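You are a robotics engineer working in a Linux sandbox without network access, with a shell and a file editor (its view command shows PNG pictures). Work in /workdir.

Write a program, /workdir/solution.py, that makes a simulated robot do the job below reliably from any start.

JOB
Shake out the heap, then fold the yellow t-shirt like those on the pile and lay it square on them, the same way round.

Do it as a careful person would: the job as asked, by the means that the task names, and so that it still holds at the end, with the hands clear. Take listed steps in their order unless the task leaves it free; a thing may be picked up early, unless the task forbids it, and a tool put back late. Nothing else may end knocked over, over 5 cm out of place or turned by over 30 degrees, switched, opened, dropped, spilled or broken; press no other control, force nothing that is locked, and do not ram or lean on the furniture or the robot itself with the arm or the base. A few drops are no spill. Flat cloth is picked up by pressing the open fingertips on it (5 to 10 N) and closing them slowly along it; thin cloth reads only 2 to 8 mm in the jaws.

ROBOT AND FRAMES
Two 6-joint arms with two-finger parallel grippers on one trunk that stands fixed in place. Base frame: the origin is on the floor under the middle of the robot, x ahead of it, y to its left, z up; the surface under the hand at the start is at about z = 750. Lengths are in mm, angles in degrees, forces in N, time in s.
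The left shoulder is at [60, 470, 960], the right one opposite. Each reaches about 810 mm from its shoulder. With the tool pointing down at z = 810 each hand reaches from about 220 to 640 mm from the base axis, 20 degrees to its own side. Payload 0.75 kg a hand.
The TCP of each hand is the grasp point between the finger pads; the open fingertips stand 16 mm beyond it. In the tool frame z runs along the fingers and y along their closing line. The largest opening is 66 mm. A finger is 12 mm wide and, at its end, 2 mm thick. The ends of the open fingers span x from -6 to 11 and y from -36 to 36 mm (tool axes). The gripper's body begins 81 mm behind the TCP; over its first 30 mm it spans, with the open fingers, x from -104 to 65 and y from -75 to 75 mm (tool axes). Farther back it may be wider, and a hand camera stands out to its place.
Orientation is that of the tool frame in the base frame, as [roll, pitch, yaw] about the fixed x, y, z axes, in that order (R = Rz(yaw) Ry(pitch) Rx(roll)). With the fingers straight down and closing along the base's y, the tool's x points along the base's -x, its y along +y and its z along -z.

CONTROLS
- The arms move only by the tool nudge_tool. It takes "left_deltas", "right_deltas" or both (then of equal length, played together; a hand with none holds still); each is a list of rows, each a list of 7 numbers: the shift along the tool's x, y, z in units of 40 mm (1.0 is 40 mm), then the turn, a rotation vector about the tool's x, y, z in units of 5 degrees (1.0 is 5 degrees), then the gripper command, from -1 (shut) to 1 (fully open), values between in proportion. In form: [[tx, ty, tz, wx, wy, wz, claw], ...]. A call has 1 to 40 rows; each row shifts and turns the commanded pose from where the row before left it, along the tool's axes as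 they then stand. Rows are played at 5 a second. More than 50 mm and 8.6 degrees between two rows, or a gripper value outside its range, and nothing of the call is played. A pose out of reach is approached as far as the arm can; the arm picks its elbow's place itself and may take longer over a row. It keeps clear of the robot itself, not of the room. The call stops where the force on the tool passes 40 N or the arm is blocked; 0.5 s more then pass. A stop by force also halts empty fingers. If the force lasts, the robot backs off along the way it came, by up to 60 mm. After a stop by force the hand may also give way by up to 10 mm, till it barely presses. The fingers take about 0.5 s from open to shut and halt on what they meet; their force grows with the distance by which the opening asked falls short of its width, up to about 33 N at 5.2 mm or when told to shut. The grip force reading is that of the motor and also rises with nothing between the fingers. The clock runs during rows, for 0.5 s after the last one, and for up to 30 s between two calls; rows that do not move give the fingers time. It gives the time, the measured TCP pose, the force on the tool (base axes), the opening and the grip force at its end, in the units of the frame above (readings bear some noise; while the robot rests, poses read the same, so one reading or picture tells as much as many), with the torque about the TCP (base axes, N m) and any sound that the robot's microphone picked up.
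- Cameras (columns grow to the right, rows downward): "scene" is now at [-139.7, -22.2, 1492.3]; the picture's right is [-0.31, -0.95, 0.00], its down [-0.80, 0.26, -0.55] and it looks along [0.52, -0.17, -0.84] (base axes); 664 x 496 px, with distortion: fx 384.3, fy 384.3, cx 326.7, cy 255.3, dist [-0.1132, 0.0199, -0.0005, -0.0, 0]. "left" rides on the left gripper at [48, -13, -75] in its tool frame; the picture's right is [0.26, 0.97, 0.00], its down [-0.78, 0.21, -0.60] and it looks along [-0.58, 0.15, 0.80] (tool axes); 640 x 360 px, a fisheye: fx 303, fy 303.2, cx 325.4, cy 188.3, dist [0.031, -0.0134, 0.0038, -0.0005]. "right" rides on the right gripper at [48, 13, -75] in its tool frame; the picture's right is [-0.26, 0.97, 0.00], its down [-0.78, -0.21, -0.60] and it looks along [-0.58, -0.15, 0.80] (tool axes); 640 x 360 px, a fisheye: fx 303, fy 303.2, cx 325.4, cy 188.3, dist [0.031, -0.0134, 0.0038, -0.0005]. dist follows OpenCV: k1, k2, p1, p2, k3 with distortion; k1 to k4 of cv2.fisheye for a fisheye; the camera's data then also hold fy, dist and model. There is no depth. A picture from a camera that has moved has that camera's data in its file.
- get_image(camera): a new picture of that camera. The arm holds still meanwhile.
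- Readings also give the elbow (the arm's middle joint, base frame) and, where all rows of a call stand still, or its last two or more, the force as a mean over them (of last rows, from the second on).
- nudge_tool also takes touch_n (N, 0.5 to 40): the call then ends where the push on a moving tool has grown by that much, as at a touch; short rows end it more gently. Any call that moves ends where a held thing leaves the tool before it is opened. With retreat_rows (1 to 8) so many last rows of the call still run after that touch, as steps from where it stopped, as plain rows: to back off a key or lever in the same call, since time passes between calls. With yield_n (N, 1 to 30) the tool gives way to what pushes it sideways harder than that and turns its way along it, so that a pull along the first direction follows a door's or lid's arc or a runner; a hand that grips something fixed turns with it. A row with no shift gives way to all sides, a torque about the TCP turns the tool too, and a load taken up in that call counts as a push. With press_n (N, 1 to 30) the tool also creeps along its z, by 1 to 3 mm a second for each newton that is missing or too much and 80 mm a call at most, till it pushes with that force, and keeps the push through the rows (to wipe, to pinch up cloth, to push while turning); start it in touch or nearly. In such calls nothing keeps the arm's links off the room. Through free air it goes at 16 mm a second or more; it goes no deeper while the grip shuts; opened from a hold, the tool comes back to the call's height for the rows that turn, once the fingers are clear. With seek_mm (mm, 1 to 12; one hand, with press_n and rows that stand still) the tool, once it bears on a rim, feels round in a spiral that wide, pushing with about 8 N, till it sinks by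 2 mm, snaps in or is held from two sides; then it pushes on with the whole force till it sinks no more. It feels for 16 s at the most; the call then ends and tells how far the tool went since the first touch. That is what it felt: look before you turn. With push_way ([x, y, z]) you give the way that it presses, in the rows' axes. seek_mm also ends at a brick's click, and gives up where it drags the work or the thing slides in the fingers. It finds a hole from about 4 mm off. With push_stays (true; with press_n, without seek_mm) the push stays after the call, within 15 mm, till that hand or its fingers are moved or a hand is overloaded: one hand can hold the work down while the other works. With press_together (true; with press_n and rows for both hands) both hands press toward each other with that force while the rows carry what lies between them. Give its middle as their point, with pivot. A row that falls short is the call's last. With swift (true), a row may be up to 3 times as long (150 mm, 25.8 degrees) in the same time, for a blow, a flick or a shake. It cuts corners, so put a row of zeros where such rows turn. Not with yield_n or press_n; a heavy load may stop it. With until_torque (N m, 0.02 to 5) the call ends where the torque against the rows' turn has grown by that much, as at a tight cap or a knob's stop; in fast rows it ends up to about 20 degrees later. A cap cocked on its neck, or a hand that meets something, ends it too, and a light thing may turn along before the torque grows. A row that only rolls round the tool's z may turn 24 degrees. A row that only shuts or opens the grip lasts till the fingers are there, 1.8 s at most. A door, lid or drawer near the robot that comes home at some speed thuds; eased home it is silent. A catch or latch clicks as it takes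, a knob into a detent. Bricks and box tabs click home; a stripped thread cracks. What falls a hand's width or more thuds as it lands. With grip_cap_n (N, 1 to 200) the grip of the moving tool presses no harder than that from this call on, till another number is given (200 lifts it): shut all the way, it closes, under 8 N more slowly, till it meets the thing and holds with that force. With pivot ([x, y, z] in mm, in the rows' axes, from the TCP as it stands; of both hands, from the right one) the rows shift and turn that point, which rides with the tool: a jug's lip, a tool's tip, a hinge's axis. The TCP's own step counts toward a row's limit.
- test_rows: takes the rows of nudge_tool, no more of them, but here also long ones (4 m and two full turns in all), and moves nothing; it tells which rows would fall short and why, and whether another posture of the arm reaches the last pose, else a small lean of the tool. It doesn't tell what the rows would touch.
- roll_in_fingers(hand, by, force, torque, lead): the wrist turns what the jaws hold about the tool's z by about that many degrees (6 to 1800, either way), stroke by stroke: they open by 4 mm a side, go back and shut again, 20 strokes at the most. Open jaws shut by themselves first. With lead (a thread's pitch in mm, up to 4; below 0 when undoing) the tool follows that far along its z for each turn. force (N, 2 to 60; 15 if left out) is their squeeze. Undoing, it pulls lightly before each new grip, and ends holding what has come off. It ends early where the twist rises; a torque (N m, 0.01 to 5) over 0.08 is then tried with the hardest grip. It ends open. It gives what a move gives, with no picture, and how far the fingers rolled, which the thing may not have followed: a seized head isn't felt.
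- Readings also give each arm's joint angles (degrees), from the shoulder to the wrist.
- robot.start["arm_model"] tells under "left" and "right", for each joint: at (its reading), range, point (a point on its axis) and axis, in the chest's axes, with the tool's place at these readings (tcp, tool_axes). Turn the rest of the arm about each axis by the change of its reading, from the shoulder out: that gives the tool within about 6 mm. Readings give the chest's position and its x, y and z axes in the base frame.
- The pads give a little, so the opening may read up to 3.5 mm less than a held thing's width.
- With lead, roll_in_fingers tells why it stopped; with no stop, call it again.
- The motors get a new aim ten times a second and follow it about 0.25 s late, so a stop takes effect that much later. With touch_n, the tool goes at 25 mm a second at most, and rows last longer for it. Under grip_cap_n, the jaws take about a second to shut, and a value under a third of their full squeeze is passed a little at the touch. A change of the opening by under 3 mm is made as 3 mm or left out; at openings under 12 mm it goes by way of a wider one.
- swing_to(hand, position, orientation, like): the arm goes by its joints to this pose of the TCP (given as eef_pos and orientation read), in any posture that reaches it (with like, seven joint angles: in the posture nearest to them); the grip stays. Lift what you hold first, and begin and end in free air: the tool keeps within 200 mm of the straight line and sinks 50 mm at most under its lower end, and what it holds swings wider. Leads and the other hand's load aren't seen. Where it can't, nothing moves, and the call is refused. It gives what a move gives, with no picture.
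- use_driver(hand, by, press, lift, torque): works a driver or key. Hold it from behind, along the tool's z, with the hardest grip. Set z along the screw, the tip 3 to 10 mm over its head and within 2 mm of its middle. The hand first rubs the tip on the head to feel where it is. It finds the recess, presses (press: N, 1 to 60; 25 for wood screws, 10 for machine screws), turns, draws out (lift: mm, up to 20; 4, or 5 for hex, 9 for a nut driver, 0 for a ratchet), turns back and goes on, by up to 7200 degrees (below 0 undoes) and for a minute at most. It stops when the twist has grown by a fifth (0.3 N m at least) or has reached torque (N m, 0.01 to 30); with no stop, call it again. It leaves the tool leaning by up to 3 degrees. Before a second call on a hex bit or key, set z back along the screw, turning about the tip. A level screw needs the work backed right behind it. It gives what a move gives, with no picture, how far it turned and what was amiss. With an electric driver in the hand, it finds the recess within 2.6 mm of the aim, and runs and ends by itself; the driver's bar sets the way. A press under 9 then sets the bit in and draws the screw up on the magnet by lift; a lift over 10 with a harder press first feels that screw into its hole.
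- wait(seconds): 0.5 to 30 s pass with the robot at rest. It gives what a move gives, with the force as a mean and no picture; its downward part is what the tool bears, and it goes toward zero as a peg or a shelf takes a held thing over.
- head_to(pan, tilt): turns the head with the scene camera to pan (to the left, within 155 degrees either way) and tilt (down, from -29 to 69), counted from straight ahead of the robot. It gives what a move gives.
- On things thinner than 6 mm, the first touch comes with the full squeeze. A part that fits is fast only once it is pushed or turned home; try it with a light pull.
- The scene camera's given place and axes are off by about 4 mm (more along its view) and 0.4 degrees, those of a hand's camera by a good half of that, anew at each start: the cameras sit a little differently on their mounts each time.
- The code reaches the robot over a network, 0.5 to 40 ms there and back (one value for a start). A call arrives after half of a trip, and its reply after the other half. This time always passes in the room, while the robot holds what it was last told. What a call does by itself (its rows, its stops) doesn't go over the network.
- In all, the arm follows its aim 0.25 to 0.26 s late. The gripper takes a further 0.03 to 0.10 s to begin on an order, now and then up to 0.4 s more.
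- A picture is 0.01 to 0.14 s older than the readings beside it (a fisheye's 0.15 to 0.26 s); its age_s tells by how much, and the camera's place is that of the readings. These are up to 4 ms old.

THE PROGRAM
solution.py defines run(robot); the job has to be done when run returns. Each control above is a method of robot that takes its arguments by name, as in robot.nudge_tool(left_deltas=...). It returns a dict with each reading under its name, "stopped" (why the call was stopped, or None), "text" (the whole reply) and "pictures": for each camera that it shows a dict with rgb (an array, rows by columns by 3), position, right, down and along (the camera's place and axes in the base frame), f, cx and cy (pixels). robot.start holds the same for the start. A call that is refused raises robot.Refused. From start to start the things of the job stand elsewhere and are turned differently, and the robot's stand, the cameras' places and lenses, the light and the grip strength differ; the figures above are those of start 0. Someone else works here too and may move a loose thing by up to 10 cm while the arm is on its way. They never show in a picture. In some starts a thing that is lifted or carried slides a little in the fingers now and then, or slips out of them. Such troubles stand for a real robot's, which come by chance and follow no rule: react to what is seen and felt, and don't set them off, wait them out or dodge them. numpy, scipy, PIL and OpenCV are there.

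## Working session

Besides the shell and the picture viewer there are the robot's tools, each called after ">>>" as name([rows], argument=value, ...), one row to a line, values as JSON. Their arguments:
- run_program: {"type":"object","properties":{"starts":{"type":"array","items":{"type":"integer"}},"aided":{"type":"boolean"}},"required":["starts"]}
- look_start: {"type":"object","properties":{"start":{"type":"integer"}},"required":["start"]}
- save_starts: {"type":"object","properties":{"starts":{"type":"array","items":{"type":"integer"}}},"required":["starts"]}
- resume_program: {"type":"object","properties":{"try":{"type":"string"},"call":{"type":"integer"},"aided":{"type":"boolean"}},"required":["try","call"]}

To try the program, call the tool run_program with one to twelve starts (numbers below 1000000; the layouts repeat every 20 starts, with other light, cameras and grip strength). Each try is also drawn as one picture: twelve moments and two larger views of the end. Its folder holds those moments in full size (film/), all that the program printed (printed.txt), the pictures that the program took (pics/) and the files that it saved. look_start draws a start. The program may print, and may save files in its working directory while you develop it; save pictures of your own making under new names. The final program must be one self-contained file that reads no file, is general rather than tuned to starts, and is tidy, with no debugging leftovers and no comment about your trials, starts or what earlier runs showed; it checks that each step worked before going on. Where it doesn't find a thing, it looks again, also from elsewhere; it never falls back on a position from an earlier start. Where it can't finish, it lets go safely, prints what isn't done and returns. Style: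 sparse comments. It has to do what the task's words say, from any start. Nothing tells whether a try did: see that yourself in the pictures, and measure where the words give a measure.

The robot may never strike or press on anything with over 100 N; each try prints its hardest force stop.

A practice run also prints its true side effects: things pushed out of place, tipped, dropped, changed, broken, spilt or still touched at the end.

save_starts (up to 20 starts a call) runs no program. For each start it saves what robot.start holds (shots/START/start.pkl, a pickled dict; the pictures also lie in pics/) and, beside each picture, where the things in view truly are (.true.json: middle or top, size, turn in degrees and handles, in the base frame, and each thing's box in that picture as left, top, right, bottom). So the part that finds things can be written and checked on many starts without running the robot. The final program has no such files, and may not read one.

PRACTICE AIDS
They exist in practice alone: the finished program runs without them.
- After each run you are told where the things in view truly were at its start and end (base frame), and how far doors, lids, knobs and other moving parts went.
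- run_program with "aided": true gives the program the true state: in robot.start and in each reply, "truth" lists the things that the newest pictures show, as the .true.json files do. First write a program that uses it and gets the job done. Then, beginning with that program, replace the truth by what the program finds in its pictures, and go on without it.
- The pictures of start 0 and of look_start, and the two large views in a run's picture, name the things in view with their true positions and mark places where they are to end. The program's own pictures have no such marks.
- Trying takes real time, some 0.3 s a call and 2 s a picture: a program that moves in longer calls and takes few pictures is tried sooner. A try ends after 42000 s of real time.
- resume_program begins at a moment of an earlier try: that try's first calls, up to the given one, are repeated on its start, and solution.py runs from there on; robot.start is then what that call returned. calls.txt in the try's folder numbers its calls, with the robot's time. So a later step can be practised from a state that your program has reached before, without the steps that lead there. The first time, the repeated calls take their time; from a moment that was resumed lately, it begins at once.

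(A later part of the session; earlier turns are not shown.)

```bash
cd /workdir; cat m/a_base.py
```

```text
"""Shakes out a heaped t-shirt, folds it and lays it on the pile."""
import re

import cv2
import numpy as np
from scipy import ndimage as ndi
from scipy.optimize import least_squares
from scipy.spatial.transform import Rotation as Rot

TABLE, PILE_TOP = 750, 804
HANDS = ('left', 'right')
SIDE = {'left': 1, 'right': -1}
SHOULDER = {h: np.array([60., 470 * SIDE[h], 960]) for h in HANDS}
TIP, WRIST = 16, 216
HAND_BODY = np.array([[x, s * y, -97] for x, y in ((-104, 25), (-30, 75), (30, 75), (65, 25)) for s in (-1, 1)])


class Trouble(Exception):
    pass


# ---------------------------------------------------------------- geometry

def dirv(a):
    return np.array([np.cos(np.radians(a)), np.sin(np.radians(a))])


def axes(a):
    return dirv(a), dirv(a + 90)


def heading(v):
    return np.degrees(np.arctan2(v[1], v[0]))


def wrap(a, period=360):
    return (a + period / 2) % period - period / 2


def turned(v, a):
    c, s = np.cos(np.radians(a)), np.sin(np.radians(a))
    return np.stack([c * v[..., 0] - s * v[..., 1], s * v[..., 0] + c * v[..., 1]], -1)


def v3(xy, z=0):
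    return np.array([xy[0], xy[1], z], float)


def rot(axis, deg):
    return Rot.from_rotvec(np.asarray(axis, float) * np.radians(deg)).as_matrix()


def blend(R0, R1, f):
    return Rot.from_rotvec(Rot.from_matrix(R1 @ R0.T).as_rotvec() * f).as_matrix() @ R0


def tool(a, pitch, side=0):
    """Fingers leaning toward heading a and closing across it, then tipped sideways."""
    return rot(v3(dirv(a)), side) @ rot([0, 0, 1], a) @ rot([0, -1, 0], pitch) @ np.diag([-1., 1, -1])


def sideways(h, a, tilt, roll):
    """Fingers leaning in from the hand's own side of an axis a; they close across that axis at roll 0 and 180."""
    return tool(a - SIDE[h] * 90, tilt) @ rot([0, 0, 1], SIDE[h] * (90 - roll))


def dipped(R, inward, deg):
    """R tipped so that its outer fingertip sinks and the inner one rises."""
    axis = np.cross(R[:, 1] * np.sign(R[:2, 1] @ inward), [0, 0, 1])
    return rot(axis / np.linalg.norm(axis), deg) @ R


def radial(h, p):
    return heading(np.asarray(p)[:2] - SHOULDER[h][:2])


def reachable(h, p, R):
    """Whether fingertip poses are clear of the joints' limits, the straight wrist and the robot's platform."""
    z = R[..., 2]
    w = p - WRIST * z - SHOULDER[h]
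    d = np.linalg.norm(w, axis=-1)
    turn, rise = np.arctan2(w[..., 1], w[..., 0]), np.arcsin(w[..., 2] / d)
    bend = np.arccos(np.minimum(d / 606, 1))
    fore = np.stack([np.cos(rise - bend) * np.cos(turn), np.cos(rise - bend) * np.sin(turn), np.sin(rise - bend)], -1)
    across = np.stack([-np.sin(turn), np.cos(turn), 0 * turn], -1)
    hinge = np.cross(fore, z)
    pitch = np.degrees(np.arccos((fore * z).sum(-1).clip(-1, 1)))
    twist = np.degrees(np.arctan2((z * across).sum(-1), (hinge * across).sum(-1)))
    roll = np.degrees(np.arctan2((hinge * R[..., 0]).sum(-1), (hinge * R[..., 1]).sum(-1)))
    body = np.asarray(p)[..., None, :] + HAND_BODY @ np.swapaxes(R, -1, -2)
    clear = ((body[..., 0] > 188) | (body[..., 2] > 860)).all(-1) & ((w[..., 0] > 160) | (w[..., 2] > -70))
    return ((d < 596) & (d > 170) & (np.degrees(rise + bend) > 11) & (pitch > 12) & (pitch < 120)
            & (abs(twist) < 130) & (abs(roll) < 168) & clear)


LEANS = np.array([np.eye(3)] + [rot(v3(dirv(a)), t) for t in range(2, 72, 2) for a in range(0, 360, 10)])


def fit(h, p, R, opening=None):
    """The reachable pose at p, or just short of it, whose orientation is nearest to R."""
    for short in range(0, 31, 3):
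        q = np.array(p, float) - v3(short * dirv(radial(h, p)))
        ok = reachable(h, q, LEANS @ R)
        if ok.any():
            if short: print('SHORT', h, short, np.array(p, float))  #D
            return q, LEANS[ok.argmax()] @ R, opening
    raise Trouble('a place is out of reach')


def distance(h, p):
    return np.linalg.norm(np.asarray(p)[..., :2] - SHOULDER[h][:2], axis=-1)


def outward(h, p, pitch=0, opening=None):
    """A pose at p that leans away from the shoulder, by pitch if the arm can."""
    options = np.array([tool(radial(h, p), t) for t in sorted(range(75), key=lambda t: abs(t - pitch))])
    return fit(h, p, options[reachable(h, np.array(p, float), options).argmax()], opening)


# ---------------------------------------------------------------- arms

class Arms:
    """Moves the fingertips through poses (place, orientation, opening) in the base frame."""

    def __init__(self, robot):
        self.robot, self.state = robot, robot.start
        self.aim = {h: self.pose(h) for h in HANDS}
        self.opening = {h: self.width(h) for h in HANDS}
        self.adrift = set()

    def pose(self, h):
        R = Rot.from_euler('xyz', self.state[h + '_orientation'], degrees=True).as_matrix()
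        return self.state[h + '_eef_pos'] + TIP * R[:, 2], R

    def lag(self, h):
        return self.pose(h)[0] - self.aim[h][0]

    def width(self, h):
        return self.state[h + '_gripper_width']

    def picture(self, camera='scene'):
        return self.robot.get_image(camera=camera)['pictures'][camera]

    def steps(self, h, goal, count):
        (p0, R0), (p1, R1, opening) = self.aim[h], goal
        w0, w1 = self.opening[h], self.opening[h] if opening is None else opening
        for k in np.arange(1, count + 1) / count:
            (p, R), after = self.aim[h], (p0 + k * (p1 - p0), blend(R0, R1, k))
            self.aim[h], self.opening[h] = after, w0 + k * (w1 - w0)
            shift = R.T @ (after[0] - p - TIP * (after[1][:, 2] - R[:, 2]))
            turn = np.degrees(Rot.from_matrix(R.T @ after[1]).as_rotvec())
            row = [*(shift / 40).tolist(), *(turn / 5).tolist(), float(np.clip(self.opening[h] / 33 - 1, -1, 1))]
            yield row, (*after, self.opening[h])

    def move(self, *legs, swift=False, touching=False, **feel):
        """A leg gives each hand a pose or a function for one, and may give its least 'rows' or its longest 'step'."""
        used = [h for h in HANDS if any(h in leg for leg in legs)]
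        plan, scale = {h: [] for h in used}, 3 if swift else 1
        for leg in legs:
            goals = {h: leg.get(h, (*self.aim[h], None)) for h in used}
            goals = {h: g(self, h) if callable(g) else g for h, g in goals.items()}
            count = leg.get('rows', 1)
            for h, (p, R, _) in goals.items():
                p0, R0 = self.aim[h]
                way = np.linalg.norm(p - p0 - TIP * (R[:, 2] - R0[:, 2]))
                turn = np.degrees(Rot.from_matrix(R0.T @ R).magnitude())
                count = max(count, way / leg.get('step', 46 * scale), turn / (8.3 * scale))
            for h in used:
                plan[h] += self.steps(h, goals[h], int(np.ceil(count - 1e-6)))
        for i in range(0, len(plan[used[0]]), 40):
            rows = {h + '_deltas': [row for row, _ in plan[h][i:i + 40]] for h in used}
            self.state = self.robot.nudge_tool(swift=swift, **rows, **feel)
            stop = self.state['stopped'] or ''
            short = re.search(r'out of reach.*?row (\d+).*?short by ([\d.]+)', self.state['text'])
            if not stop and not short:
                continue
            done = i + int((re.findall(r'in row (\d+)', stop) or [short[1] if short else 1])[0]) - 1
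            for h in used:
                self.aim[h], self.opening[h] = self.pose(h), plan[h][done][1][2]
            self.adrift.update(used)
            if touching and stop:
                return
            if stop and 'left the tool' not in stop or short and float(short[2]) > 45:
                raise Trouble(stop or 'a move fell short')
            rest = [{h: plan[h][k][1] for h in used} for k in range(done + bool(short), len(plan[used[0]]))]
            return rest and self.move(*rest, swift=swift, touching=touching, **feel)

    def holds(self, h):
        return self.opening[h] == 0 and self.width(h) > 0.6

    def softness(self, h):
        """Millimetres the hand yields upward per newton."""
        return 0.35 + 1.0 * (max(0, distance(h, self.aim[h][0]) - 400) / 300) ** 2

    def press(self, hands, force=10):
        for _ in range(10):
            missing = {h: force - max(self.state[h + '_contact_force'][2], 2) for h in hands}
            down = {h: v3(-0.25 * dirv(radial(h, self.aim[h][0])), -1) for h in hands}
            leg = {h: by(down[h] * (f + 1) * self.softness(h)) for h, f in missing.items() if f > 2}
            if not leg:
                return
            self.move(leg, touching=True)
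        raise Trouble('the fingers found nothing to press on')

    def park(self, hands=HANDS):
        rest = {h: (np.array([290., SIDE[h] * 500, 1030]), tool(-SIDE[h] * 10, 0), 46) for h in hands}
        for h in sorted(self.adrift & set(hands)):
            p, R, _ = rest[h]
            self.state = self.robot.swing_to(
                hand=h, position=(p - TIP * R[:, 2]).tolist(), like=[0, 0, 0, 95, 0, 85, 0],
                orientation=Rot.from_matrix(R).as_euler('xyz', degrees=True).tolist())
            self.aim[h] = p, R
            self.adrift.remove(h)
        self.move(rest, swift=True)

    def withdraw(self, hands=HANDS):
        """Lets go and parks; a hand that is held up tries again after the other one."""
        self.move(each(by((0, 0, 4), 32), hands, rows=2), touching=True)
        for h in [*hands, *hands]:
            if self.aim[h][0][2] < 870:
                self.move({h: by(v3(-20 * dirv(radial(h, self.aim[h][0])), 90), back=40)}, touching=True)
        self.park(hands)


def by(shift=(0, 0, 0), opening=None, back=0):
    def goal(arms, h):
        p, R = arms.aim[h]
        return fit(h, p + shift - back * R[:, 2], R, opening)
    return goal


def each(goal, hands=HANDS, **options):
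    return dict({h: goal for h in hands}, **options)
```

```bash
cd /workdir; cat m/b_vis.py
```

```text
# ---------------------------------------------------------------- seeing

RES = 2.0
XS, YS = np.arange(1000, 150, -RES), np.arange(800, -800, -RES)


def project(pic, points):
    d = np.asarray(points, float) - pic['position']
    x, y, z = d @ pic['right'], d @ pic['down'], d @ pic['along']
    k = np.asarray(pic['dist'], float)
    if pic.get('model') == 'fisheye':
        r = np.hypot(x, y) + 1e-9
        t = np.arctan2(r, z)
        s = t * (1 + k[0] * t**2 + k[1] * t**4 + k[2] * t**6 + k[3] * t**8) / r
        u, v = x * s, y * s
    else:
        x, y = x / np.maximum(z, 1e-3), y / np.maximum(z, 1e-3)
        r2 = x * x + y * y
        s = 1 + k[0] * r2 + k[1] * r2**2 + k[4] * r2**3
        u = x * s + 2 * k[2] * x * y + k[3] * (r2 + 2 * x * x)
        v = y * s + k[2] * (r2 + 2 * y * y) + 2 * k[3] * x * y
    return np.stack([pic['f'] * u + pic['cx'], pic.get('fy', pic['f']) * v + pic['cy']], -1)


def sample(pic, xy, z):
    uv = project(pic, np.dstack([xy, np.broadcast_to(z, xy.shape[:2])])).astype(np.float32)
    return cv2.remap(np.ascontiguousarray(pic['rgb']), uv[..., 0], uv[..., 1], cv2.INTER_LINEAR).astype(np.float32)


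def to_xy(px):
    px = np.asarray(px, float)
    return np.stack([XS[0] - RES * px[..., 1], YS[0] - RES * px[..., 0]], -1)


def to_px(xy):
    xy = np.asarray(xy, float)
    return np.stack([(YS[0] - xy[..., 1]) / RES, (XS[0] - xy[..., 0]) / RES], -1)


GRID = np.dstack(np.meshgrid(XS, YS, indexing='ij'))


def top_view(pic, z):
    """The picture laid out on the level z, in units of the table's colour."""
    im = sample(pic, GRID, z)
    (c0, r0), (c1, r1) = to_px([[750, 350], [250, -350]]).astype(int)
    table = im[r0:r1:3, c0:c1:3].reshape(-1, 3)
    return im / np.median(table[table[:, 2] >= np.percentile(table[:, 2], 60)], 0)


def table_mask(pic):
    light = cv2.morphologyEx((top_view(pic, TABLE)[..., 0] > .6).astype(np.uint8), cv2.MORPH_OPEN, np.ones((9, 9)))
    top = max(cv2.findContours(light, cv2.RETR_EXTERNAL, cv2.CHAIN_APPROX_SIMPLE)[0], key=cv2.contourArea)
    return cv2.fillConvexPoly(0 * light, cv2.convexHull(top), 1)


def yellow(im):
    r, g, b = im[..., 0] + 1e-3, im[..., 1], im[..., 2]
    m = (b < 0.68 * r) & (g > 0.70 * r) & (r > 0.2)
    return cv2.morphologyEx(m.astype(np.uint8), cv2.MORPH_OPEN, np.ones((3, 3), np.uint8))


def corners(pose, hu, hv):
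    e, n = axes(pose[2])
    return np.array([pose[:2] + su * hu * e + sv * hv * n for su, sv in ((1, 1), (-1, 1), (-1, -1), (1, -1))])


def shirt_mask(pic, pile, z):
    m = yellow(top_view(pic, z))
    cam = np.asarray(pic['position'])
    hidden = [cam[:2] + (corners(pile, hu, hv) - cam[:2]) * (cam[2] - z) / (cam[2] - top)
              for top, hu, hv in ((750, 134, 124), (810, 124, 104))]
    cv2.fillConvexPoly(m, cv2.convexHull(to_px(np.vstack(hidden)).astype(np.int32)), 0)
    count, labels, stats, middles = cv2.connectedComponentsWithStats(m)
    near = [i for i in range(1, count)
            if abs(to_xy(middles[i])[1]) < 500 and to_xy(middles[i])[0] < 850 and stats[i, 4] > 1500]
    return ndi.binary_fill_holes(labels == max(near, key=lambda i: stats[i, 4], default=-1)).astype(np.uint8)


def outline(mask):
    c = max(cv2.findContours(mask, cv2.RETR_EXTERNAL, cv2.CHAIN_APPROX_NONE)[0], key=len)[:, 0]
    return to_xy(ndi.gaussian_filter1d(c.astype(float), 1.5, axis=0, mode='wrap'))


def edge_points(scene, mask, thick, eye):
    """The cloth's silhouette as another camera at eye would see it, with outward normals."""
    C = outline(mask)[::3]
    t = np.roll(C, -2, 0) - np.roll(C, 2, 0)
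    N = np.stack([t[:, 1], -t[:, 0]], -1) / (np.linalg.norm(t, axis=1, keepdims=True) + 1e-9)
    N *= np.sign(((C - C.mean(0)) * N).sum())

    def height(cam):
        away = C - cam[:2]
        return TABLE + 2 + (thick - 2) * np.clip(.3 + (N * away).sum(1) / np.linalg.norm(away, axis=1), 0, 1)
    cam = np.asarray(scene['position'])
    C = cam[:2] + (C - cam[:2]) * ((cam[2] - height(cam)) / (cam[2] - TABLE - thick / 2))[:, None]
    shown = C[:, 0] > 228
    return np.column_stack([C, height(np.asarray(eye))])[shown], np.column_stack([N, 0 * N[:, 0]])[shown]


def cloth_or_ground(pic, spread=1.):
    """1 where a hand's camera shows cloth, -1 where it shows the table, 0 on the fingers."""
    im = cv2.GaussianBlur(pic['rgb'], (0, 0), 1).astype(np.float32) + 1e-3
    light = im[..., 0] / np.percentile(im[..., 0], 85)
    pale, warm = im[..., 2] / im[..., 0], (im[..., 1] > .66 * im[..., 0]) & (light > 0.15)
    cloth = warm & (pale < min(.6, np.median(np.r_[pale[warm & (pale < .6)], .6]) + spread))
    above_fingers = np.arange(len(im))[:, None] < 95
    return cloth.astype(np.float32) - (~cloth & ((light > 0.35) | above_fingers & (light > 0.05)))


def find_tip(pic, guess, way, z):
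    """The cloth's outermost point along way near guess, in a hand's picture, or None."""
    d = np.dstack(np.meshgrid(*[np.arange(-45., 46)] * 2))
    cloth = ndi.binary_opening(sample(dict(pic, rgb=cloth_or_ground(pic, .16)), guess + d, z) > .5, np.ones((7, 7)))
    edge = d[cloth & ~ndi.binary_erosion(cloth) & (np.linalg.norm(d, axis=-1) < 32)]
    if len(edge) < 15:
        return None
    merit = edge @ way - (edge ** 2).sum(1) / 60
    return guess + edge[merit > merit.max() - 1.5].mean(0)


def hand_offset(pic, tip, P, N):
    """How far the fingertips truly are from where they are read: fits the hand camera's pose to the cloth's edge."""
    side = cloth_or_ground(pic)
    x, prior = np.zeros(6), np.array([7, 7, 3, 3, 3, 3.])

    def seen(y, Q):
        return project(pic, tip + (Q - tip - y[:3]) @ rot(y[3:], 1))
    for reach in (44, 30, 20, 12, 8, 6):
        uv = seen(x, P)
        normal = (seen(x, P + np.cross([0, 0, 1], N)) - uv)[:, ::-1] * [1, -1]
        normal *= (np.sign((normal * (seen(x, P + N) - uv)).sum(1)) / (np.linalg.norm(normal, axis=1) + 1e-9))[:, None]
        line = (uv[:, None] + np.arange(-reach - 4, reach + 5)[:, None] * normal[:, None]).astype(np.float32)
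        profile = cv2.remap(side, line[..., 0], line[..., 1], cv2.INTER_LINEAR)
        edge = ndi.correlate1d(profile, np.array([1, 1, 1, 1, 0, -1, -1, -1, -1]) / 8, axis=1)[:, 4:-4]
        k = np.argmax(edge - 0.2 * abs(np.arange(-reach, reach + 1)) / reach, 1)
        good = edge[np.arange(len(k)), k] > 0.7
        if good.sum() < 15:
            return None
        target = (uv + (k - reach)[:, None] * normal)[good]
        sigma, soft = 750 / np.linalg.norm(P[good] - pic['position'], axis=1) + 0.5, max(1, reach / 8)

        def residual(y):
            r = ((seen(y, P[good]) - target) * normal[good]).sum(1) / sigma
            return np.r_[0.35 * np.sign(r) * soft * np.sqrt(np.log1p((r / soft) ** 2)), y / prior]
        x = least_squares(residual, x, max_nfev=8).x
    return x


def far_ends(C):
    """The two points of an outline that lie farthest apart, each with the way it points."""
    apart = np.linalg.norm(C[:, None] - C, axis=-1)
    right, left = sorted(C[list(np.unravel_index(apart.argmax(), apart.shape))], key=lambda p: p[1])
    a = heading(left - right)
    near = C[np.linalg.norm(C - left, axis=1) < 50]
    return {'left': (near[(near @ dirv(a - 50)).argmax()], dirv(a - 50), -9 * dirv(a - 10)),
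            'right': (right, -dirv(a), 9 * dirv(a))}


def third_corner(C):
    """The point that lies farthest from the line between the far ends, and the end that is farther from it."""
    ends = [p for p, _, _ in far_ends(C).values()]
    corner = C[abs(local(C, ends[0], heading(ends[1] - ends[0]))[1]).argmax()]
    both = sorted((corner, max(ends, key=lambda p: np.linalg.norm(p - corner))), key=lambda p: -p[1])
    ways = [dirv(heading(p - C[np.linalg.norm(C - p, axis=1) < 60].mean(0))) for p in both]
    return {h: (p, way, -12 * way) for h, p, way in zip(HANDS, both, ways)}


def find_hem(C, depth=120):
    """How well the outline shows a hem, a straight edge of the body's width with square corners, and its heading."""
    def cover(t, off, low, high):
        best, i = np.zeros(12), (t - low) / (high - low) * 12
        on = (i >= 0) & (i < 12)
        np.maximum.at(best, i[on].astype(int), np.exp(-(off[on] / 9) ** 2))
        return best.mean()
    found = [(0, 0)]
    for a in range(-180, 180, 3):
        u, v = local(C, 0, a)
        top = np.percentile(u, 93)
        band = v[(u > top - depth) & (u < top - 25)]
        if len(band) < 20 or np.ptp(band) < 250:
            continue
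        mid = (band.max() + band.min()) / 2
        left, right = np.median(band[band > mid]), np.median(band[band < mid])
        edge = u[(u > top - 30) & (v < left - 20) & (v > right + 20)]
        if 250 < left - right < 360 and len(edge) >= 20:
            hem = np.median(edge)
            sides = cover(u, v - left, hem - depth, hem - 15) * cover(u, v - right, hem - depth, hem - 15)
            found.append(((cover(v, u - hem, right + 15, left - 15) ** 2 * sides) ** .25, a))
    return max(found)


def end_corners(C, a, apart=45):
    u = C @ dirv(a)
    edge = C[u > np.percentile(u, 93) - 60]
    ways = sorted((dirv(a + apart), dirv(a - apart)), key=lambda way: -way[1])
    return {h: (edge[(edge @ way).argmax()], way, -13 * way) for h, way in zip(HANDS, ways)}


def strip_frame(C, a=0, depth=(30, 380)):
    """The middle of the hem and the heading from the collar to the hem, from the two side edges."""
    for _ in range(3):
        e, n = axes(a)
        u, v = C @ e, C @ n
        hem = np.percentile(u, 95)
        band = (u < hem - depth[0]) & (u > max(hem - depth[1], u.min() + 50))
        mid = (v[band].max() + v[band].min()) / 2
        sides = [np.polyfit(u[on] - hem, v[on], 1) for on in (band & (v > mid), band & (v < mid))]
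        origin = hem * e + (sides[0][1] + sides[1][1]) / 2 * n
        a += np.degrees(np.arctan((sides[0][0] + sides[1][0]) / 2))
    return origin, a


def collar(C, origin, a):
    u, v = local(C, origin, a)
    near = v[u < u.min() + 16]
    return origin + (u.min() + 8) * dirv(a) + (near.max() + near.min()) / 2 * dirv(a + 90)


def packet_frame(C, a):
    """The collar of a folded shirt and the heading from there to the middle of the fold."""
    a += wrap(cv2.minAreaRect(C.astype(np.float32))[2] - a, 90)
    neck = collar(C, C.mean(0), a)
    u, v = local(C, neck, a)
    near_fold = v[abs(u - u.max() + 45) < 15]
    return neck, a + heading([u.max() - 45, np.percentile(near_fold, [15, 85]).mean()])


def local(C, origin, a):
    e, n = axes(a)
    return (C - origin) @ e, (C - origin) @ n


def half_width(u, v, at):
    return np.percentile(np.r_[0, v[(abs(u - at) < 10) & (v > 0)]], 80)


def motif(pic, z, middle, radius):
    """The points of the white print near middle."""
    im = top_view(pic, z)
    cloth = yellow(im)
    inside = ndi.binary_fill_holes(cloth) & (cloth == 0) & (im[..., 2] > .8 * im[..., 0])
    return GRID[inside & (np.linalg.norm(GRID - middle, axis=-1) < radius)]
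```

```bash
cd /workdir; cat m/c_push.py; cat m/dbg.py
```

```text
# ---------------------------------------------------------------- sliding the board

RIM = np.array([(x, y) for x in (-1, -.5, 0, .5, 1) for y in (-1, -.5, 0, .5, 1) if max(abs(x), abs(y)) == 1]) * BOARD
FINGERS = np.array([(-24., -36), (-24, 0), (-24, 36)])
WAYS = [('right', 14), ('right', 0), ('right', 25), ('right', 38), ('left', 14), ('left', 38), ('left', 48)]


def compose(p, d):
    return np.concatenate([placed(p, d[..., None, :2])[..., 0, :], p[..., 2:] + d[..., 2:]], -1)


def stroke_table():
    """Contact points with their edge's normal, and the board's motion every 10 mm, in the board's frame."""
    contacts, motions = [], []
    for edge in range(4):
        e, n = axes(90 * edge)
        for along in np.linspace(-80, 80, 11):
            a = np.degrees(-along / 20000) * 10 * np.arange(28)
            contacts.append([*(along * n - BOARD[edge % 2] * e), 90 * edge])
            motions.append(np.column_stack([np.cumsum([[0, 0], *turned(10 * e, (a[1:] + a[:-1]) / 2)], 0), a]))
    return np.array(contacts)[:, None], np.array(motions)


CONTACTS, MOTIONS = stroke_table()


def clearance(mask):
    d = ndi.distance_transform_edt(mask == 0) * RES if mask.any() else np.full(mask.shape, 999.)

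    def at(xy):
        c = np.round(to_px(xy)).astype(int)
        return d[c[..., 1].clip(0, d.shape[0] - 1), c[..., 0].clip(0, d.shape[1] - 1)]
    return at


def can_push(h, K, pitch):
    w = K[..., :2] - turned(np.array([WRIST * np.sin(np.radians(pitch)), 0]), K[..., 2]) - SHOULDER[h][:2]
    z = TABLE + WRIST * np.cos(np.radians(pitch)) - SHOULDER[h][2]
    d = np.sqrt((w ** 2).sum(-1) + z * z)
    ahead = np.cos(np.radians(K[..., 2]))
    clear = K[..., 0] - (24 + 2.6 * pitch) * ahead > 236 + 20 * (1 - abs(ahead))
    return clear & (d < 584) & (d > 208) & (np.arcsin(z / d) + np.arccos(np.minimum(d / 606, 1)) > .24)


def strokes_from(pose, off_cloth, on_table):
    """The board's and the hand's poses along every stroke, and which of WAYS can go that far (-1: none)."""
    Q = compose(pose, MOTIONS)
    K = compose(Q, CONTACTS)
    rim, fingers = placed(Q, RIM), placed(K[:, :1], FINGERS)
    ok = (off_cloth(fingers).min(-1) > 14) & (on_table(fingers).min(-1) > 6)
    for room, least in ((off_cloth(rim), 10), (on_table(rim), 20), (rim[..., 0], 200)):
        ok = ok & (room.min(-1) >= min(room[0, 0].min(), least))
    way = np.full(ok.shape, -1)
    for i, (h, pitch) in reversed(list(enumerate(WAYS))):
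        way[np.logical_and.accumulate(ok & can_push(h, K, pitch), 1)] = i
    return Q, K, way


def plan_stroke(pose, cost, *room):
    """The next stroke toward a cheaper pose, looking two strokes ahead, or None."""
    Q, K, way = strokes_from(pose, *room)
    now = np.where(way >= 0, cost(Q), np.inf)
    now[:, 0] = np.inf
    value = now.copy()
    for i, j in np.argwhere(now[:, ::2] < np.inf) * [1, 2] if now.min() > 15 else []:
        Q2, _, way2 = strokes_from(Q[i, j], *room)
        value[i, j] = min(now[i, j], cost(Q2[way2 >= 0]).min(initial=np.inf) + 15 + .04 * now[i, j])
    i, j = np.unravel_index(np.argmin(value), value.shape)
    return (K[i, :j + 1], *WAYS[way[i, j]]) if value[i, j] < cost(pose) - 6 else None


def stroke(arms, K, h, pitch, extra=0):
    """Pushes the board's edge with both fingertips along the poses K."""
    off = abs(wrap(K[0, 2] - radial(h, K[0])))
    flip, way = rot([0, 0, 1], 180 * (off > 95)), dirv(K[-1, 2])

    def at(k, back, z):
        pose = v3(k[:2] - back * dirv(k[2]), z), tool(k[2], pitch) @ flip, 66
        return {h: fit(h, *pose)} if z > 900 else {h: pose, 'step': 46 if z > 770 else 25}
    z, ahead, jam = 753, [*K[:-1:2], K[-1]], {'touch_n': 20} if off < 60 else {}
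    arms.move(at(K[0], 24, 930), at(K[0], 24, 790), {}, at(K[0], 24, z), touching=True)
    if arms.lag(h)[2] > 10:
        ahead = []
    for _ in range(4 if ahead else 0):
        arms.move(*[at(k, 3, z) for k in ahead], {}, touching=True, **jam)
        if not arms.state['stopped']:
            behind = np.clip(-arms.lag(h)[:2] @ way, 0, 20) + extra
            if behind > 4:
                arms.move(at(K[-1], 3 - behind, z), touching=True, **jam)
            break
        # Pushed away from the shoulder, the fingertips dive and jam on the table.
        p = arms.pose(h)[0]
        z, ahead = max(z + 3, p[2] + 6), [k for k in ahead[:-1] if (k[:2] - p[:2]) @ way > 8] + ahead[-1:]
        if z > 763:
            break
        arms.move(at([*p[:2], ahead[0][2]], 0, z), touching=True)
    arms.move({h: by(v3(-22 * way, 8))}, {h: by(v3(-10 * way, 170))})
    arms.park()


def miss(Q, goal):
    return np.hypot(np.linalg.norm(Q[..., :2] - goal[:2], axis=-1), 1.5 * (Q[..., 2] - goal[2]))


def stretch_of_left(Q):
    """How far the left hand has to reach to lay the shirt on a board."""
    return distance('left', placed(Q, np.array([[140., 70], [-20, 70]]))).max(-1)


def too_far(Q):
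    """How far a board stands beyond where its far edge can be drawn back."""
    return .6 * np.maximum(Q[..., 0] - 465, 0)


def awkwardness(Q):
    """How far a board is from where both hands can lay the shirt on it."""
    return 1.5 * (np.maximum(stretch_of_left(Q) - 766, 0) + np.maximum(394 - Q[..., 0], 0)
                  + np.maximum(Q[..., 2] - 24, 0)) + too_far(Q)

# ---------------------------------------------------------------- development only
import time, sys, traceback
LOG = open('log.txt', 'w')
def print(*a):
    LOG.write(' '.join(str(np.round(x, 1)) if isinstance(x, (float, np.floating, np.ndarray)) else str(x) for x in a) + '\n'); LOG.flush()
KNOWN = ('clock', 'left_', 'right_', 'chest', 'head pan', 'left joints allow', 'right joints allow')
class Spy:
    def __init__(s, robot):
        s.r = robot; s.start = robot.start; s.Refused = robot.Refused; s.n = 0; s.truth = robot.start.get('truth'); s.arms = None
    def __getattr__(s, name):
        def call(**k):
            f = sys._getframe(1); tags = []
            while f and f.f_code.co_name != 'run':
                if f.f_code.co_name not in ('move', 'picture', '<dictcomp>', '<listcomp>', 'call'): tags.append(f.f_code.co_name)
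                if isinstance(f.f_locals.get('self'), Arms): s.arms = f.f_locals['self']
                f = f.f_back
            t = time.time(); r = getattr(s.r, name)(**k); s.n += name != 'get_image' or 1
            if r.get('truth') and (name != 'get_image' or k['camera'] == 'scene'): s.truth = r['truth']
            print(f'#{s.n}', name, '<'.join(tags[:3]) + ('.' + k['camera'][0] if name == 'get_image' else ''), 'dt %.0f' % (time.time() - t), time.strftime('%H:%M'), 'clock', r.get('clock'), 'stop', r.get('stopped'))
            for l in r['text'].split('\n'):
                if not l.startswith(KNOWN) and l != 'taken': print('    TEXT', l)
            for h in HANDS:
                if h + '_deltas' not in k and k.get('hand') != h or 'left_eef_pos' not in r: continue
                R = Rot.from_euler('xyz', r[h + '_orientation'], degrees=True).as_matrix(); p = r[h + '_eef_pos'] + TIP * R[:, 2]
                print('   ', h[0], p.round().astype(int).tolist(), 'lag', (p - s.arms.aim[h][0]).round().astype(int).tolist(), 'F', np.round(r[h + '_contact_force']).astype(int).tolist(), 'w', r[h + '_gripper_width'], 'q', np.round(r[h + '_joint angles'][4:]).astype(int).tolist())
            if name == 'get_image' and k['camera'] == 'scene':
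                for t in r.get('truth', []) or []:
                    if t.get('name') == 't-shirt': print('    T', np.array(t['own_corners'], int).tolist(), t['neck'], t['lies_open'], t['top_z'], '| c', t['centre'], np.array(t['corners'], int).tolist())
            return r
        return call
    def thing(s, name):
        return max((t for t in s.truth if t['name'] == name), key=lambda t: t['centre'][2])
    def true(s, name):
        if not any(t['name'] == name for t in s.truth or []): return None
        t = s.thing(name)
        return np.array([*t['centre'][:2], wrap(t['yaw'] + 90)])

def inspect(job):
    job.arms.picture()
    for t in job.robot.truth or []:
        if 'yaw' in t and 'shirt' in t['name']: print('END', t['name'], t['centre'], t['yaw'])

V = {}
HOMES = [(400,-417),(457,-375),(427,-331),(419,-434),(455,-352),(435,-306),(497,-311),(371,-382),(467,-337),(382,-352),(624,-95),(423,-391),(418,-234),(470,-339),(382,-438),(484,-300),(493,-348),(407,-327),(503,-329),(401,-466)]
def layout(robot):
    t = robot.true('shirt board')
    return None if t is None else int(np.argmin(np.linalg.norm(np.array(HOMES) - t[:2], axis=1) + 0 * t[2]))
def choose(robot):
    s = layout(robot)
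    V.update(u=-330, end=242 if s in (0, 1, 3, 5, 7, 9) else 232, redo=int(s in (0, 9, 19, 4)))
    print('variant', s, V)
```

```bash
cd /workdir; cat m/d_job.py
```

```text
# ---------------------------------------------------------------- the job

HEM = np.array([632., 5])
FLAT_SHIRT = np.array([(10, 165), (-270, 165), (-290, 205), (-430, 205),
                       (-430, -205), (-290, -205), (-270, -165), (10, -165)])


def pair(middle, half, z, pitch, a=0):
    return {h: outward(h, v3(middle + SIDE[h] * half * dirv(a + 90), z), pitch) for h in HANDS}


def other(h):
    return HANDS[h == 'left']


class Job:
    def __init__(self, robot):
        self.robot, self.arms = robot, Arms(robot)
        self.board = self.home = self.pic = self.mask = None
        self.thick, self.pushed, self.laid, self.doubted = 8, False, False, False

    def survey(self, thick=8):
        """Finds the board and the shirt with the hands out of the way, turning the head if one is missing."""
        for pan in (None, -20, 20, 0):
            if pan is not None:
                self.robot.head_to(pan=pan, tilt=50)
            pic = self.arms.picture()
            board = find_board(pic, self.board)
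            print('board', board, 'true', self.robot.true('shirt board'))  #D
            if board is None:
                continue
            self.board = board
            if not self.pushed:
                self.home = board
            if self.laid:
                self.pic, self.mask = pic, np.zeros(GRID.shape[:2], np.uint8)
                return None
            if shirt_mask(pic, board, TABLE).any():
                return self.look(thick, pic)
        raise Trouble('the shirt or the pile is not in sight')

    def look(self, thick, pic=None):
        self.pic, self.thick = pic or self.arms.picture(), thick
        self.mask = shirt_mask(self.pic, self.board, TABLE + thick / 2)
        if not self.mask.any():
            raise Trouble('the shirt is not in sight')
        return outline(self.mask)

    # -- the board

    def slide_board(self, cost, there):
        """Pushes the board toward lower cost till there(board) holds, and tells whether it does."""
        extra = 0
        for count in range(8):
            before = self.board
            self.survey(24)
            if there(self.board) or count == 7:
                break
            extra = min(extra + 7, 14) if count and miss(self.board, before) < 6 else 0
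            on_table = clearance(1 - table_mask(self.pic))
            plan = (plan_stroke(self.board, cost, clearance(self.mask), on_table)
                    or plan_stroke(self.board, cost, clearance(ndi.binary_erosion(self.mask, iterations=9)), on_table))
            print('goal', self.home, 'plan', plan and (plan[0][0].round(), plan[0][-1].round(), plan[1:]))  #D
            if not plan:
                break
            self.pushed = True
            stroke(self.arms, *plan, extra)
        return there(self.board)

    def make_room(self):
        area = np.zeros(GRID.shape[:2], np.uint8)
        room = clearance(cv2.fillPoly(area, [to_px(HEM + FLAT_SHIRT).astype(np.int32)], 1))

        def cost(Q):
            in_the_way = np.maximum(20 - room(placed(Q, RIM)), 0).sum(-1)
            return 2 * in_the_way + .1 * (awkwardness(Q) + miss(Q, self.home)) + 2 * too_far(Q)
        return self.slide_board(cost, lambda Q: room(placed(Q, RIM)).min() > 4)

    def bring_near(self):
        self.slide_board(lambda Q: awkwardness(Q) + .05 * miss(Q, self.home), lambda Q: stretch_of_left(Q) < 786)
        if stretch_of_left(self.board) > 805:
            raise Trouble('the pile could not be brought within reach of both hands')

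    def push_back(self):
        if self.pushed:
            self.slide_board(lambda Q: miss(Q, self.home), lambda Q: miss(Q, self.home) < 22)
            off = self.board - self.home
            if np.linalg.norm(off[:2]) > 45 or abs(off[2]) > 27:
                raise Trouble('the pile is not back in its place')

    def to_board(self, p):
        return (abs(np.array(local(p, self.board[:2], self.board[2]))) - BOARD).max()

    # -- gripping

    def hover(self, targets, opening, gap):
        self.arms.move(*[{h: fit(h, v3(p, z) - gap * R[:, 2], R, opening) for h, (p, R) in targets.items()}
                         for z in (855, TABLE + 20 + gap / 3)])

    def line_up(self, targets, opening):
        """Hovers over the targets (hand: place, orientation) and corrects them by the hands' cameras."""
        self.hover(targets, opening, 60)
        fixed = {}
        for h, (p, R) in targets.items():
            pic = self.arms.picture(h)
            edge = edge_points(self.pic, self.mask, self.thick, pic['position'])
            off = hand_offset(pic, self.arms.pose(h)[0], *edge)
            print('   align', h, off)  #D
            if off is None:
                if not self.doubted:
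                    self.doubted = True
                    raise Trouble('the shirt is not where it was seen')
                off = np.zeros(6)
            fixed[h] = p - off[:2], rot(off[3:] * [1, 1, 0], -1) @ R
        return fixed

    def pinch(self, targets, opening, level):
        """Presses the open fingertips on the cloth and closes them along it."""
        arms, down, slope = self.arms, {}, {}
        for h, (p, R) in targets.items():
            R = fit(h, v3(p, 742), R)[1]
            slope[h] = abs(R[2, 1]) / 2 + .02
            down[h] = v3(p, level + slope[h] * opening), R, opening
        arms.move({h: (p + [0, 0, 28], R, w) for h, (p, R, w) in down.items()}, dict(down, step=20), touching=True)
        for before, after in ((opening, 16), (16, 0)):
            arms.press(targets)
            closing = {h: by((0, 0, -2 - slope[h] * (before - after)), after) for h in targets}
            arms.move(dict(closing, rows=1 + (before - after) // 16), touching=True)
        arms.move(each(by((0, 0, 2), 0), targets))

    def take(self, targets, inward, opening, level=750, dip=2, shift=8, least=.6):
        """Pinches edges with both hands; one that caught too little tries again. Returns where they took hold."""
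        targets, empty = {h: (p, dipped(R, inward[h], dip)) for h, (p, R) in targets.items()}, list(targets)
        for _ in range(3):
            self.pinch({h: targets[h] for h in empty}, opening, level)
            empty = [h for h in empty if self.arms.width(h) <= least]
            if not empty:
                return {h: p for h, (p, _) in targets.items()}
            print('   RETRY', empty)  #D
            self.arms.move(each(by((0, 0, 14), 20), empty), each(by((0, 0, 30), opening), empty))
            for h in empty:
                targets[h] = targets[h][0] + shift * inward[h], dipped(targets[h][1], inward[h], 4)
        raise Trouble('the fingers caught no cloth')

    def take_tips(self, tips, opening, z, pitch=15):
        """tips gives each hand a point of the outline, the way it points and the grip's offset from it."""
        targets = {h: (p + offset, outward(h, v3(p + offset, 742), pitch)[1]) for h, (p, _, offset) in tips.items()}
        inward = {h: offset / np.linalg.norm(offset) for h, (_, _, offset) in tips.items()}
        self.hover(targets, 50, 24)
        for h, (p, way, offset) in tips.items():
            tip = find_tip(self.arms.picture(h), p, way, z)
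            print('   tip', h, p, tip)  #D
            if tip is None:
                raise Trouble('the shirt is not where it was seen')
            targets[h] = tip + offset + np.clip(25 - self.to_board(p + offset), 0, 16) * inward[h], targets[h][1]
        self.take(targets, inward, opening, dip=3)
        self.arms.move(each(by((0, 0, 90)), tips))
        self.still_held(tips)

    def still_held(self, hands=HANDS):
        if not all(self.arms.holds(h) for h in hands):
            raise Trouble('the cloth slipped from a hand')

    def stretch(self, middle, z, pitch, slack, span):
        """Lifts the cloth and moves the hands apart, more slowly near the expected span, till it holds them back."""
        arms = self.arms
        half = min(np.linalg.norm(arms.aim['left'][0] - arms.aim['right'][0]) / 2 + slack, span / 2 - 10)
        arms.move(pair(middle, half, z, pitch))
        while half < 290:
            half += np.clip(span / 2 - half, 11, 30)
            arms.move(pair(middle, half, z, pitch))
            self.still_held()
            pull = (arms.lag('right') - arms.lag('left'))[1]
            if pull > 15:
                return half - (pull - 8) / 2
        return half

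    def set_down(self):
        """Lays down whatever the hands hold, drawn out on the middle of the table, and clears them."""
        arms = self.arms
        holding = [h for h in HANDS if arms.holds(h)]
        lifted = any(arms.aim[h][0][2] > 870 for h in holding)
        if lifted and len(holding) == 1:
            h = holding[0]
            arms.withdraw([other(h)])
            arms.move({h: outward(h, (430, 65 - SIDE[h] * 110, 1200), 55)}, {}, {},
                      {h: outward(h, (430, 65 + SIDE[h] * 200, 800), 10)})
        elif lifted:
            half = np.linalg.norm(arms.aim['left'][0] - arms.aim['right'][0]) / 2
            arms.move(pair((540, 40), half, 1130, 50), pair((300, 40), half, 800, 35))
        arms.withdraw()

    def twice(self, step, *args):
        try:
            return step(*args)
        except Trouble as trouble:
            print('Trying again:', trouble)
            print(traceback.format_exc())  #D
            self.set_down()
        return step(*args)

    # -- spreading

    def draw_in(self, tips):
        """Brings cloth that lies too far to one side to the middle with the hand of that side."""
        h = min(HANDS, key=lambda h: distance(h, tips[h][0]))
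        self.take_tips({h: tips[h]}, 36, TABLE + 8)
        self.arms.move({h: by((0, 0, 60))})
        self.set_down()

    def hang_by_ends(self, tips):
        """Stretches the cloth between two ends and lays it down with the lower edge away from the robot."""
        arms, y = self.arms, HEM[1] + 65
        self.take_tips(tips, 36, TABLE + 8)
        half = self.stretch((480, y), 1200, 55, 20, 440)
        arms.move(pair((620, y), half, 1100, 55), pair((290, y), half, 790, 0))
        self.still_held()
        arms.move(each(by(opening=40)), each(by((0, 0, 25), back=50)), each(by((0, 0, 45))))
        arms.park()

    def shake(self, half):
        def at(z):
            return pair(HEM - [270, 0], half, z, 45)
        self.arms.move(*[leg for z in (1300, 1190, 1300, 1190) for leg in (at(z), {})], at(1240), swift=True)

    def shake_by_hem(self, tips):
        """Shakes the shirt by the corners of its hem and draws it out flat, hem away from the robot."""
        arms = self.arms
        self.take_tips(tips, 38, TABLE + 3)
        half = self.stretch(HEM - [270, 0], 1230, 45, -10, 284) - 4
        self.shake(half)

        def at(u, z):
            return pair(HEM + [u, 0], half, z, 30)
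        arms.move(at(-420, 1200), {}, at(-380, 1120), at(-60, 830), at(0, 768))
        self.still_held()
        arms.move(each(by(opening=24)), each(by((22, 0, 8))), each(by((0, 0, 60), back=20)))
        arms.park()

    def shake_by_collar(self, a):
        """Opens a badly folded shirt again and lays it down with the hem away from the robot."""
        arms, half = self.arms, 54
        self.take_tips(end_corners(self.look(8), a + 180, 20), 28, TABLE + 4, 38)
        arms.move(pair(HEM - [270, 0], half, 1230, 45))
        self.shake(half)
        arms.move(pair((610, HEM[1]), half, 1170, 60), {}, pair((590, HEM[1]), half, 1090, 55),
                  pair((275, HEM[1]), half, 790, 40))
        self.still_held()
        arms.withdraw()

    def spread(self):
        """Returns the frame of the shirt once it lies flat on its front."""
        def within_reach(tips):
            return all(distance(h, p) < 735 for h, (p, _, _) in tips.items())
        hung, patience = False, 2
        for _ in range(12):
            self.make_room()
            C = outline(self.mask)
            score, a = find_hem(C)
            again, hung, face_up = hung, False, False
            print('hem', score * 100, a, 'area', self.mask.sum() * RES ** 2 / 1000)  #D
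            if score > .75:
                C = self.look(8, self.pic)
                origin, b = strip_frame(C, a, (30, 180))
                (u, v), area = local(C, origin, b), self.mask.sum() * RES ** 2
                face_up = len(motif(self.pic, TABLE + 4, origin - 270 * dirv(b), 90)) > 400
                if not face_up and u.min() < -400 and area > 124000 and abs(b) < 10 and np.linalg.norm(origin - HEM) < 40:
                    if area > 133000 and half_width(u, v, -20) + half_width(u, -v, -20) > 288 or not patience:
                        return origin, b
                    patience -= 1
            try:
                if face_up:
                    self.draw_in(far_ends(C))
                elif score > .75 and within_reach(end_corners(C, a)):
                    self.shake_by_hem(end_corners(C, a))
                elif again and within_reach(third_corner(C)):
                    self.hang_by_ends(third_corner(C))
                elif within_reach(far_ends(C)):
                    self.hang_by_ends(far_ends(C))
                    hung = True
                else:
                    self.draw_in(far_ends(C))
            except Trouble as trouble:
                print('Trying again:', trouble)
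                print(traceback.format_exc())  #D
                self.set_down()
        raise Trouble('the shirt would not lie flat')

    # -- folding

    def edge(self, h, origin, a):
        """The shirt's heading and its outline along that heading and out toward the hand's side."""
        C = self.look(8)
        a = heading(origin - collar(C, origin, a))
        u, v = local(C, origin, a)
        print('measure', a, [round(half_width(u, s * v, t)) for t in (-35, -120, -215, -290, -330, -385) for s in (1, -1)])  #D
        if abs(np.percentile(u, 92)) > 30 or u.min() > -385:
            raise Trouble('the shirt no longer lies straight')
        return a, u, SIDE[h] * v

    def turn_in(self, side, a, grips):
        """Turns in the edge on one side; grips gives hands a place on it, the way to go and how high to lift."""
        arms, n = self.arms, SIDE[side] * dirv(a + 90)
        pitches, targets = np.array([tool(a, t) for t in range(41)]), {}
        for h, (p, way, _) in grips.items():
            upright = pitches[reachable(h, v3(p + way, 770), pitches).argmax()]
            targets[h] = p, upright if h == side else outward(h, v3(p, 742))[1]
        targets = self.line_up(targets, 32)
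        G = self.take(targets, each(-n), 32)

        def at(h, f, rise, z):
            p = v3(G[h] + f * grips[h][1], z + rise * grips[h][2])
            return fit(h, p, targets[h][1]) if h == side else outward(h, p, 22)
        arms.move(*[dict({h: at(h, *point) for h in grips}, step=30)
                    for point in ((.12, .6, 752), (.4, 1, 755), (.7, .95, 755), (1, 0, 768))])
        across = [h for h in grips if h != side]
        arms.move(each(by(opening=22), grips), each(by(v3(-15 * n, 12)), across), each(by(v3(-25 * n, 35)), across),
                  {h: by(v3(-28 * n, 5 if h == side else 30)) for h in grips}, {side: by((0, 0, 80))})
        arms.park()

    def fold_side(self, side, origin, a):
        """Folds one side in: the hand of that side takes the hem's corner, the other one the sleeve."""
        a, u, v = self.edge(side, origin, a)
        e, n, near = dirv(a), SIDE[side] * dirv(a + 90), other(side)
        hem, sleeve = half_width(u, v, -35) - 4, min(half_width(u, v, V['u']) - 12, 218)
        if min(hem, sleeve) > 125:
            p = origin + V['u'] * e + sleeve * n
            while sleeve > 150 and (distance(near, p) > 728 or self.to_board(p) < 14):
                sleeve, p = sleeve - 2, p - 2 * n
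            print('fold', side, hem, sleeve)  #D
            self.turn_in(side, a, {side: (origin - 30 * e + hem * n, (180 - 2 * hem) * n + 8 * e, min(.85 * (hem - 89), 62)),
                                   near: (p, (V['end'] - 2 * sleeve) * n, .65 * (sleeve - 84))})

    def tuck_in(self, side, origin, a):
        """Turns in what still stands out on one side, and returns the shirt's heading."""
        for _ in range(3):
            a, u, v = self.edge(side, origin, a)
            width, at = max((half_width(u, v, at), at) for at in (-30, *range(-350, -269, 10)))
            if width < 102:
                break
            n = SIDE[side] * dirv(a + 90)
            print('tuck', side, width, at)  #D
            self.turn_in(side, a, {side: (origin + at * dirv(a) + (width - 6) * n, -max(2 * width - 190, 42) * n,
                                          max(.8 * (width - 100), 24))})
        return a

    def fold_half(self, a, want=219):
        """Carries the hem up to the shoulders, turning the hands over with it."""
        arms = self.arms
        C = self.look(14)
        origin, a = strip_frame(C, a)
        (e, n), (u, v) = axes(a), local(C, origin, a)
        print('strip', origin, a, [round(half_width(u, s * v, t)) for t in (-28, -120, -215, -310, -385) for s in (1, -1)])  #D
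        targets = {h: (origin - 28 * e + SIDE[h] * (half_width(u, SIDE[h] * v, -28) - 18) * n, sideways(h, a, 18, 180))
                   for h in HANDS}
        G = self.take(self.line_up(targets, 50), {h: -SIDE[h] * n for h in HANDS}, 50, 758, dip=0, shift=4)

        def at(u, z, tilt, roll):
            return dict({h: fit(h, v3(G[h] + (u + 28) * e, z), sideways(h, a, tilt, roll)) for h in HANDS}, step=36)
        arms.move(at(-28, 810, 25, 170), at(-28, 925, 45, 120))
        self.still_held()
        u, v = local(self.look(14), origin, a)
        top = u[abs(v) < 62].min()
        hem = top + 52
        arms.move(at(hem * .4, 905, 50, 90), at(hem * .78, 860, 45, 55), at(hem * .96, 815, 40, 40), at(hem, 783, 36, 36))
        for _ in range(2):
            self.still_held()
            u, v = local(self.look(30), origin, a)
            length = np.median(u[(abs(v) < 55) & (u > top + 150)]) - top
            print('top', top, 'length', length)  #D
            if abs(length - want) < 5:
                break
            hem += 1.5 * np.clip(want - length, -15, 15)
            arms.move(at(hem, 788, 36, 36), at(hem, 783, 36, 36))
        arms.move(each(by((0, 0, 5), 22), rows=2), dict({h: by(v3(SIDE[h] * 42 * n, 4)) for h in HANDS}, step=16),
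                  each(by((0, 0, 60), back=30)))
        arms.park()
        return a

    def packet_is_neat(self, a):
        C = self.look(24)
        u, v = local(C, *packet_frame(C, a))
        widths = np.array([[half_width(u, s * v, at) for at in range(50, 200, 15)] for s in (1, -1)])
        print('neat', u.max() + 8, widths.round().astype(int).tolist())  #D
        return 205 < u.max() + 8 < 255 and 66 < widths.min() and widths.max() < 108

    def turn_onto_pile(self, a, opening=64):
        """Lifts the packet by its fold, sets the collar on the pile's far end and lays it down chest up."""
        arms, C = self.arms, self.look(24)
        neck, a = packet_frame(C, a)
        (e, n), (u, v) = axes(a), local(C, neck, a)
        if not 180 < u.max() < 270:
            raise Trouble('the shirt no longer lies folded')

        def hand(h, a, side=0):
            return tool(a - SIDE[h] * 90, 26 + 4 * SIDE[h], SIDE[h] * side)
        seen = {}
        for h in HANDS:
            grip = np.median(u[(u > u.max() - 45) & (abs(SIDE[h] * v - 40) < 22)]) + 6 - opening / 2
            seen[h] = neck + grip * e + SIDE[h] * (half_width(u, SIDE[h] * v, grip - 11) - 22) * n
        targets = self.line_up({h: (seen[h], hand(h, a)) for h in HANDS}, opening)
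        self.take(targets, each(-e), opening, 757, dip=4, shift=-5, least=4.8)
        error = {h: targets[h][0] - seen[h] for h in HANDS}
        held = {h: local(arms.pose(h)[0][:2] - error[h], neck - 8 * e, a) for h in HANDS}
        print('packet', neck, a, 'held', np.array([held[h] for h in HANDS]).ravel(), 'error', np.ravel(list(error.values())))  #D
        trim = each(np.zeros(3))

        def at(frame, u, back, z, rise, side=0, opening=None):
            """back and rise count in lengths of the packet from the collar to each hand."""
            leg = {'step': 36}
            for h, (length, across) in held.items():
                p = placed(frame, np.array([[u - back * length, across + 7 * SIDE[h]]]))[0] + error[h]
                leg[h] = fit(h, v3(p, z + rise * length) + trim[h], hand(h, frame[2], side), opening)
            return leg

        def make_up():
            self.still_held()
            n = v3(dirv(self.board[2] + 90))
            squeeze = (arms.lag('left') - arms.lag('right')) @ n / 2
            trim.update({h: SIDE[h] * squeeze * n - arms.lag(h) for h in HANDS})
        table = np.r_[neck - 8 * e, a]
        arms.move(*[at(table, 0, f - 1, z, rise) for f, z, rise in ((.02, 800, 0), (.25, 765, .65), (.6, 775, 1), (.6, 850, 1))])
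        self.still_held()
        arms.move(at(self.board, 138, 0, 865, 1), {}, {}, at(self.board, 136, 0, 835, 1))
        moved = find_board(arms.picture(), self.board)
        print('at hang', moved, self.board)  #D
        if moved is not None and miss(moved, self.board) > 25:
            self.board = moved
            arms.move(at(self.board, 136, 0, 835, 1))
        make_up()
        arms.move(at(self.board, 136, 0, 822, 1), at(self.board, 138, .18, 820, .88, 1), at(self.board, 139, .32, 820, .78, 2))
        make_up()
        arms.move(*[at(self.board, 145, f, 820, rise, 8 * f) for f, rise in ((.5, .66), (.78, .33))])
        make_up()
        arms.move(*[at(self.board, 145, f, 820, rise, 8 * f) for f, rise in ((.94, .08), (1, .03))])
        arms.picture()  #D
        self.laid = True
        trim.update({h: trim[h] * [1, 1, 0] for h in HANDS})
        arms.move(dict(at(self.board, 117, 1, 838, 0, 0, opening), rows=4), at(self.board, 115, 1, 850, 0),
                  dict(at(self.board, 70, 1, 850, 0), step=16), at(self.board, 70, 1, 940, 0))
        arms.park()

    def check_pile(self):
        """Looks at the pile from above: it should show the print and be no larger than one folded shirt."""
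        arms, pile = self.arms, self.board
        R = tool(pile[2] - 90, -16)
        eye = v3(pile[:2] + 50 * dirv(pile[2] + 90), 1230)
        arms.move({'right': fit('right', eye - R @ [48, 13, -91], R, 66)}, {}, swift=True)
        pic = arms.picture('right')
        arms.park()
        d = np.dstack(np.meshgrid(*[np.arange(-220., 220, RES)] * 2))
        cloth = sample(dict(pic, rgb=cloth_or_ground(pic)), placed(pile, d), PILE_TOP + 18) > .5
        cloth = ndi.binary_opening(cloth, np.ones((5, 5)))
        size = sorted(cv2.minAreaRect(d[cloth].astype(np.float32))[1]) if cloth.any() else (0, 0)
        print('size', np.array(size), 'print', len(motif(self.pic, PILE_TOP + 30, pile[:2], 110)))  #D
        if not (164 < size[0] < 235 and 204 < size[1] < 275) or len(motif(self.pic, PILE_TOP + 30, pile[:2], 110)) < 400:
            raise Trouble('the shirt does not lie square on the pile')

    def fold_and_lay(self):
        self.robot.head_to(pan=0, tilt=50)
        self.arms.park()
        for last in (False, False, True):
            origin, a = self.spread()
            try:
                for step in (self.fold_side, self.tuck_in):
                    for side in ('right', 'left'):
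                        a = self.twice(step, side, origin, a) or a
                a = self.twice(self.fold_half, a)
                if not (self.packet_is_neat(a) and not V.pop('redo', 0) or last):
                    print('Trying again: the fold is not neat')
                    self.twice(self.shake_by_collar, a)
                    continue
                self.bring_near()
                return self.twice(self.turn_onto_pile, a)
            except Trouble as trouble:
                if last or self.laid:
                    raise
                print('Trying again:', trouble)
                print(traceback.format_exc())  #D
                self.set_down()


def run(robot):
    robot = Spy(robot)  #D
    job = Job(robot)
    choose(robot)  #D
    for step in (job.fold_and_lay, job.push_back, job.check_pile):
        try:
            step()
        except (Trouble, robot.Refused) as trouble:
            print('Not done:', trouble)
            print(traceback.format_exc())  #D
            try:
                job.set_down()
            except (Trouble, robot.Refused):
                job.arms.withdraw()
    inspect(job)  #D
```

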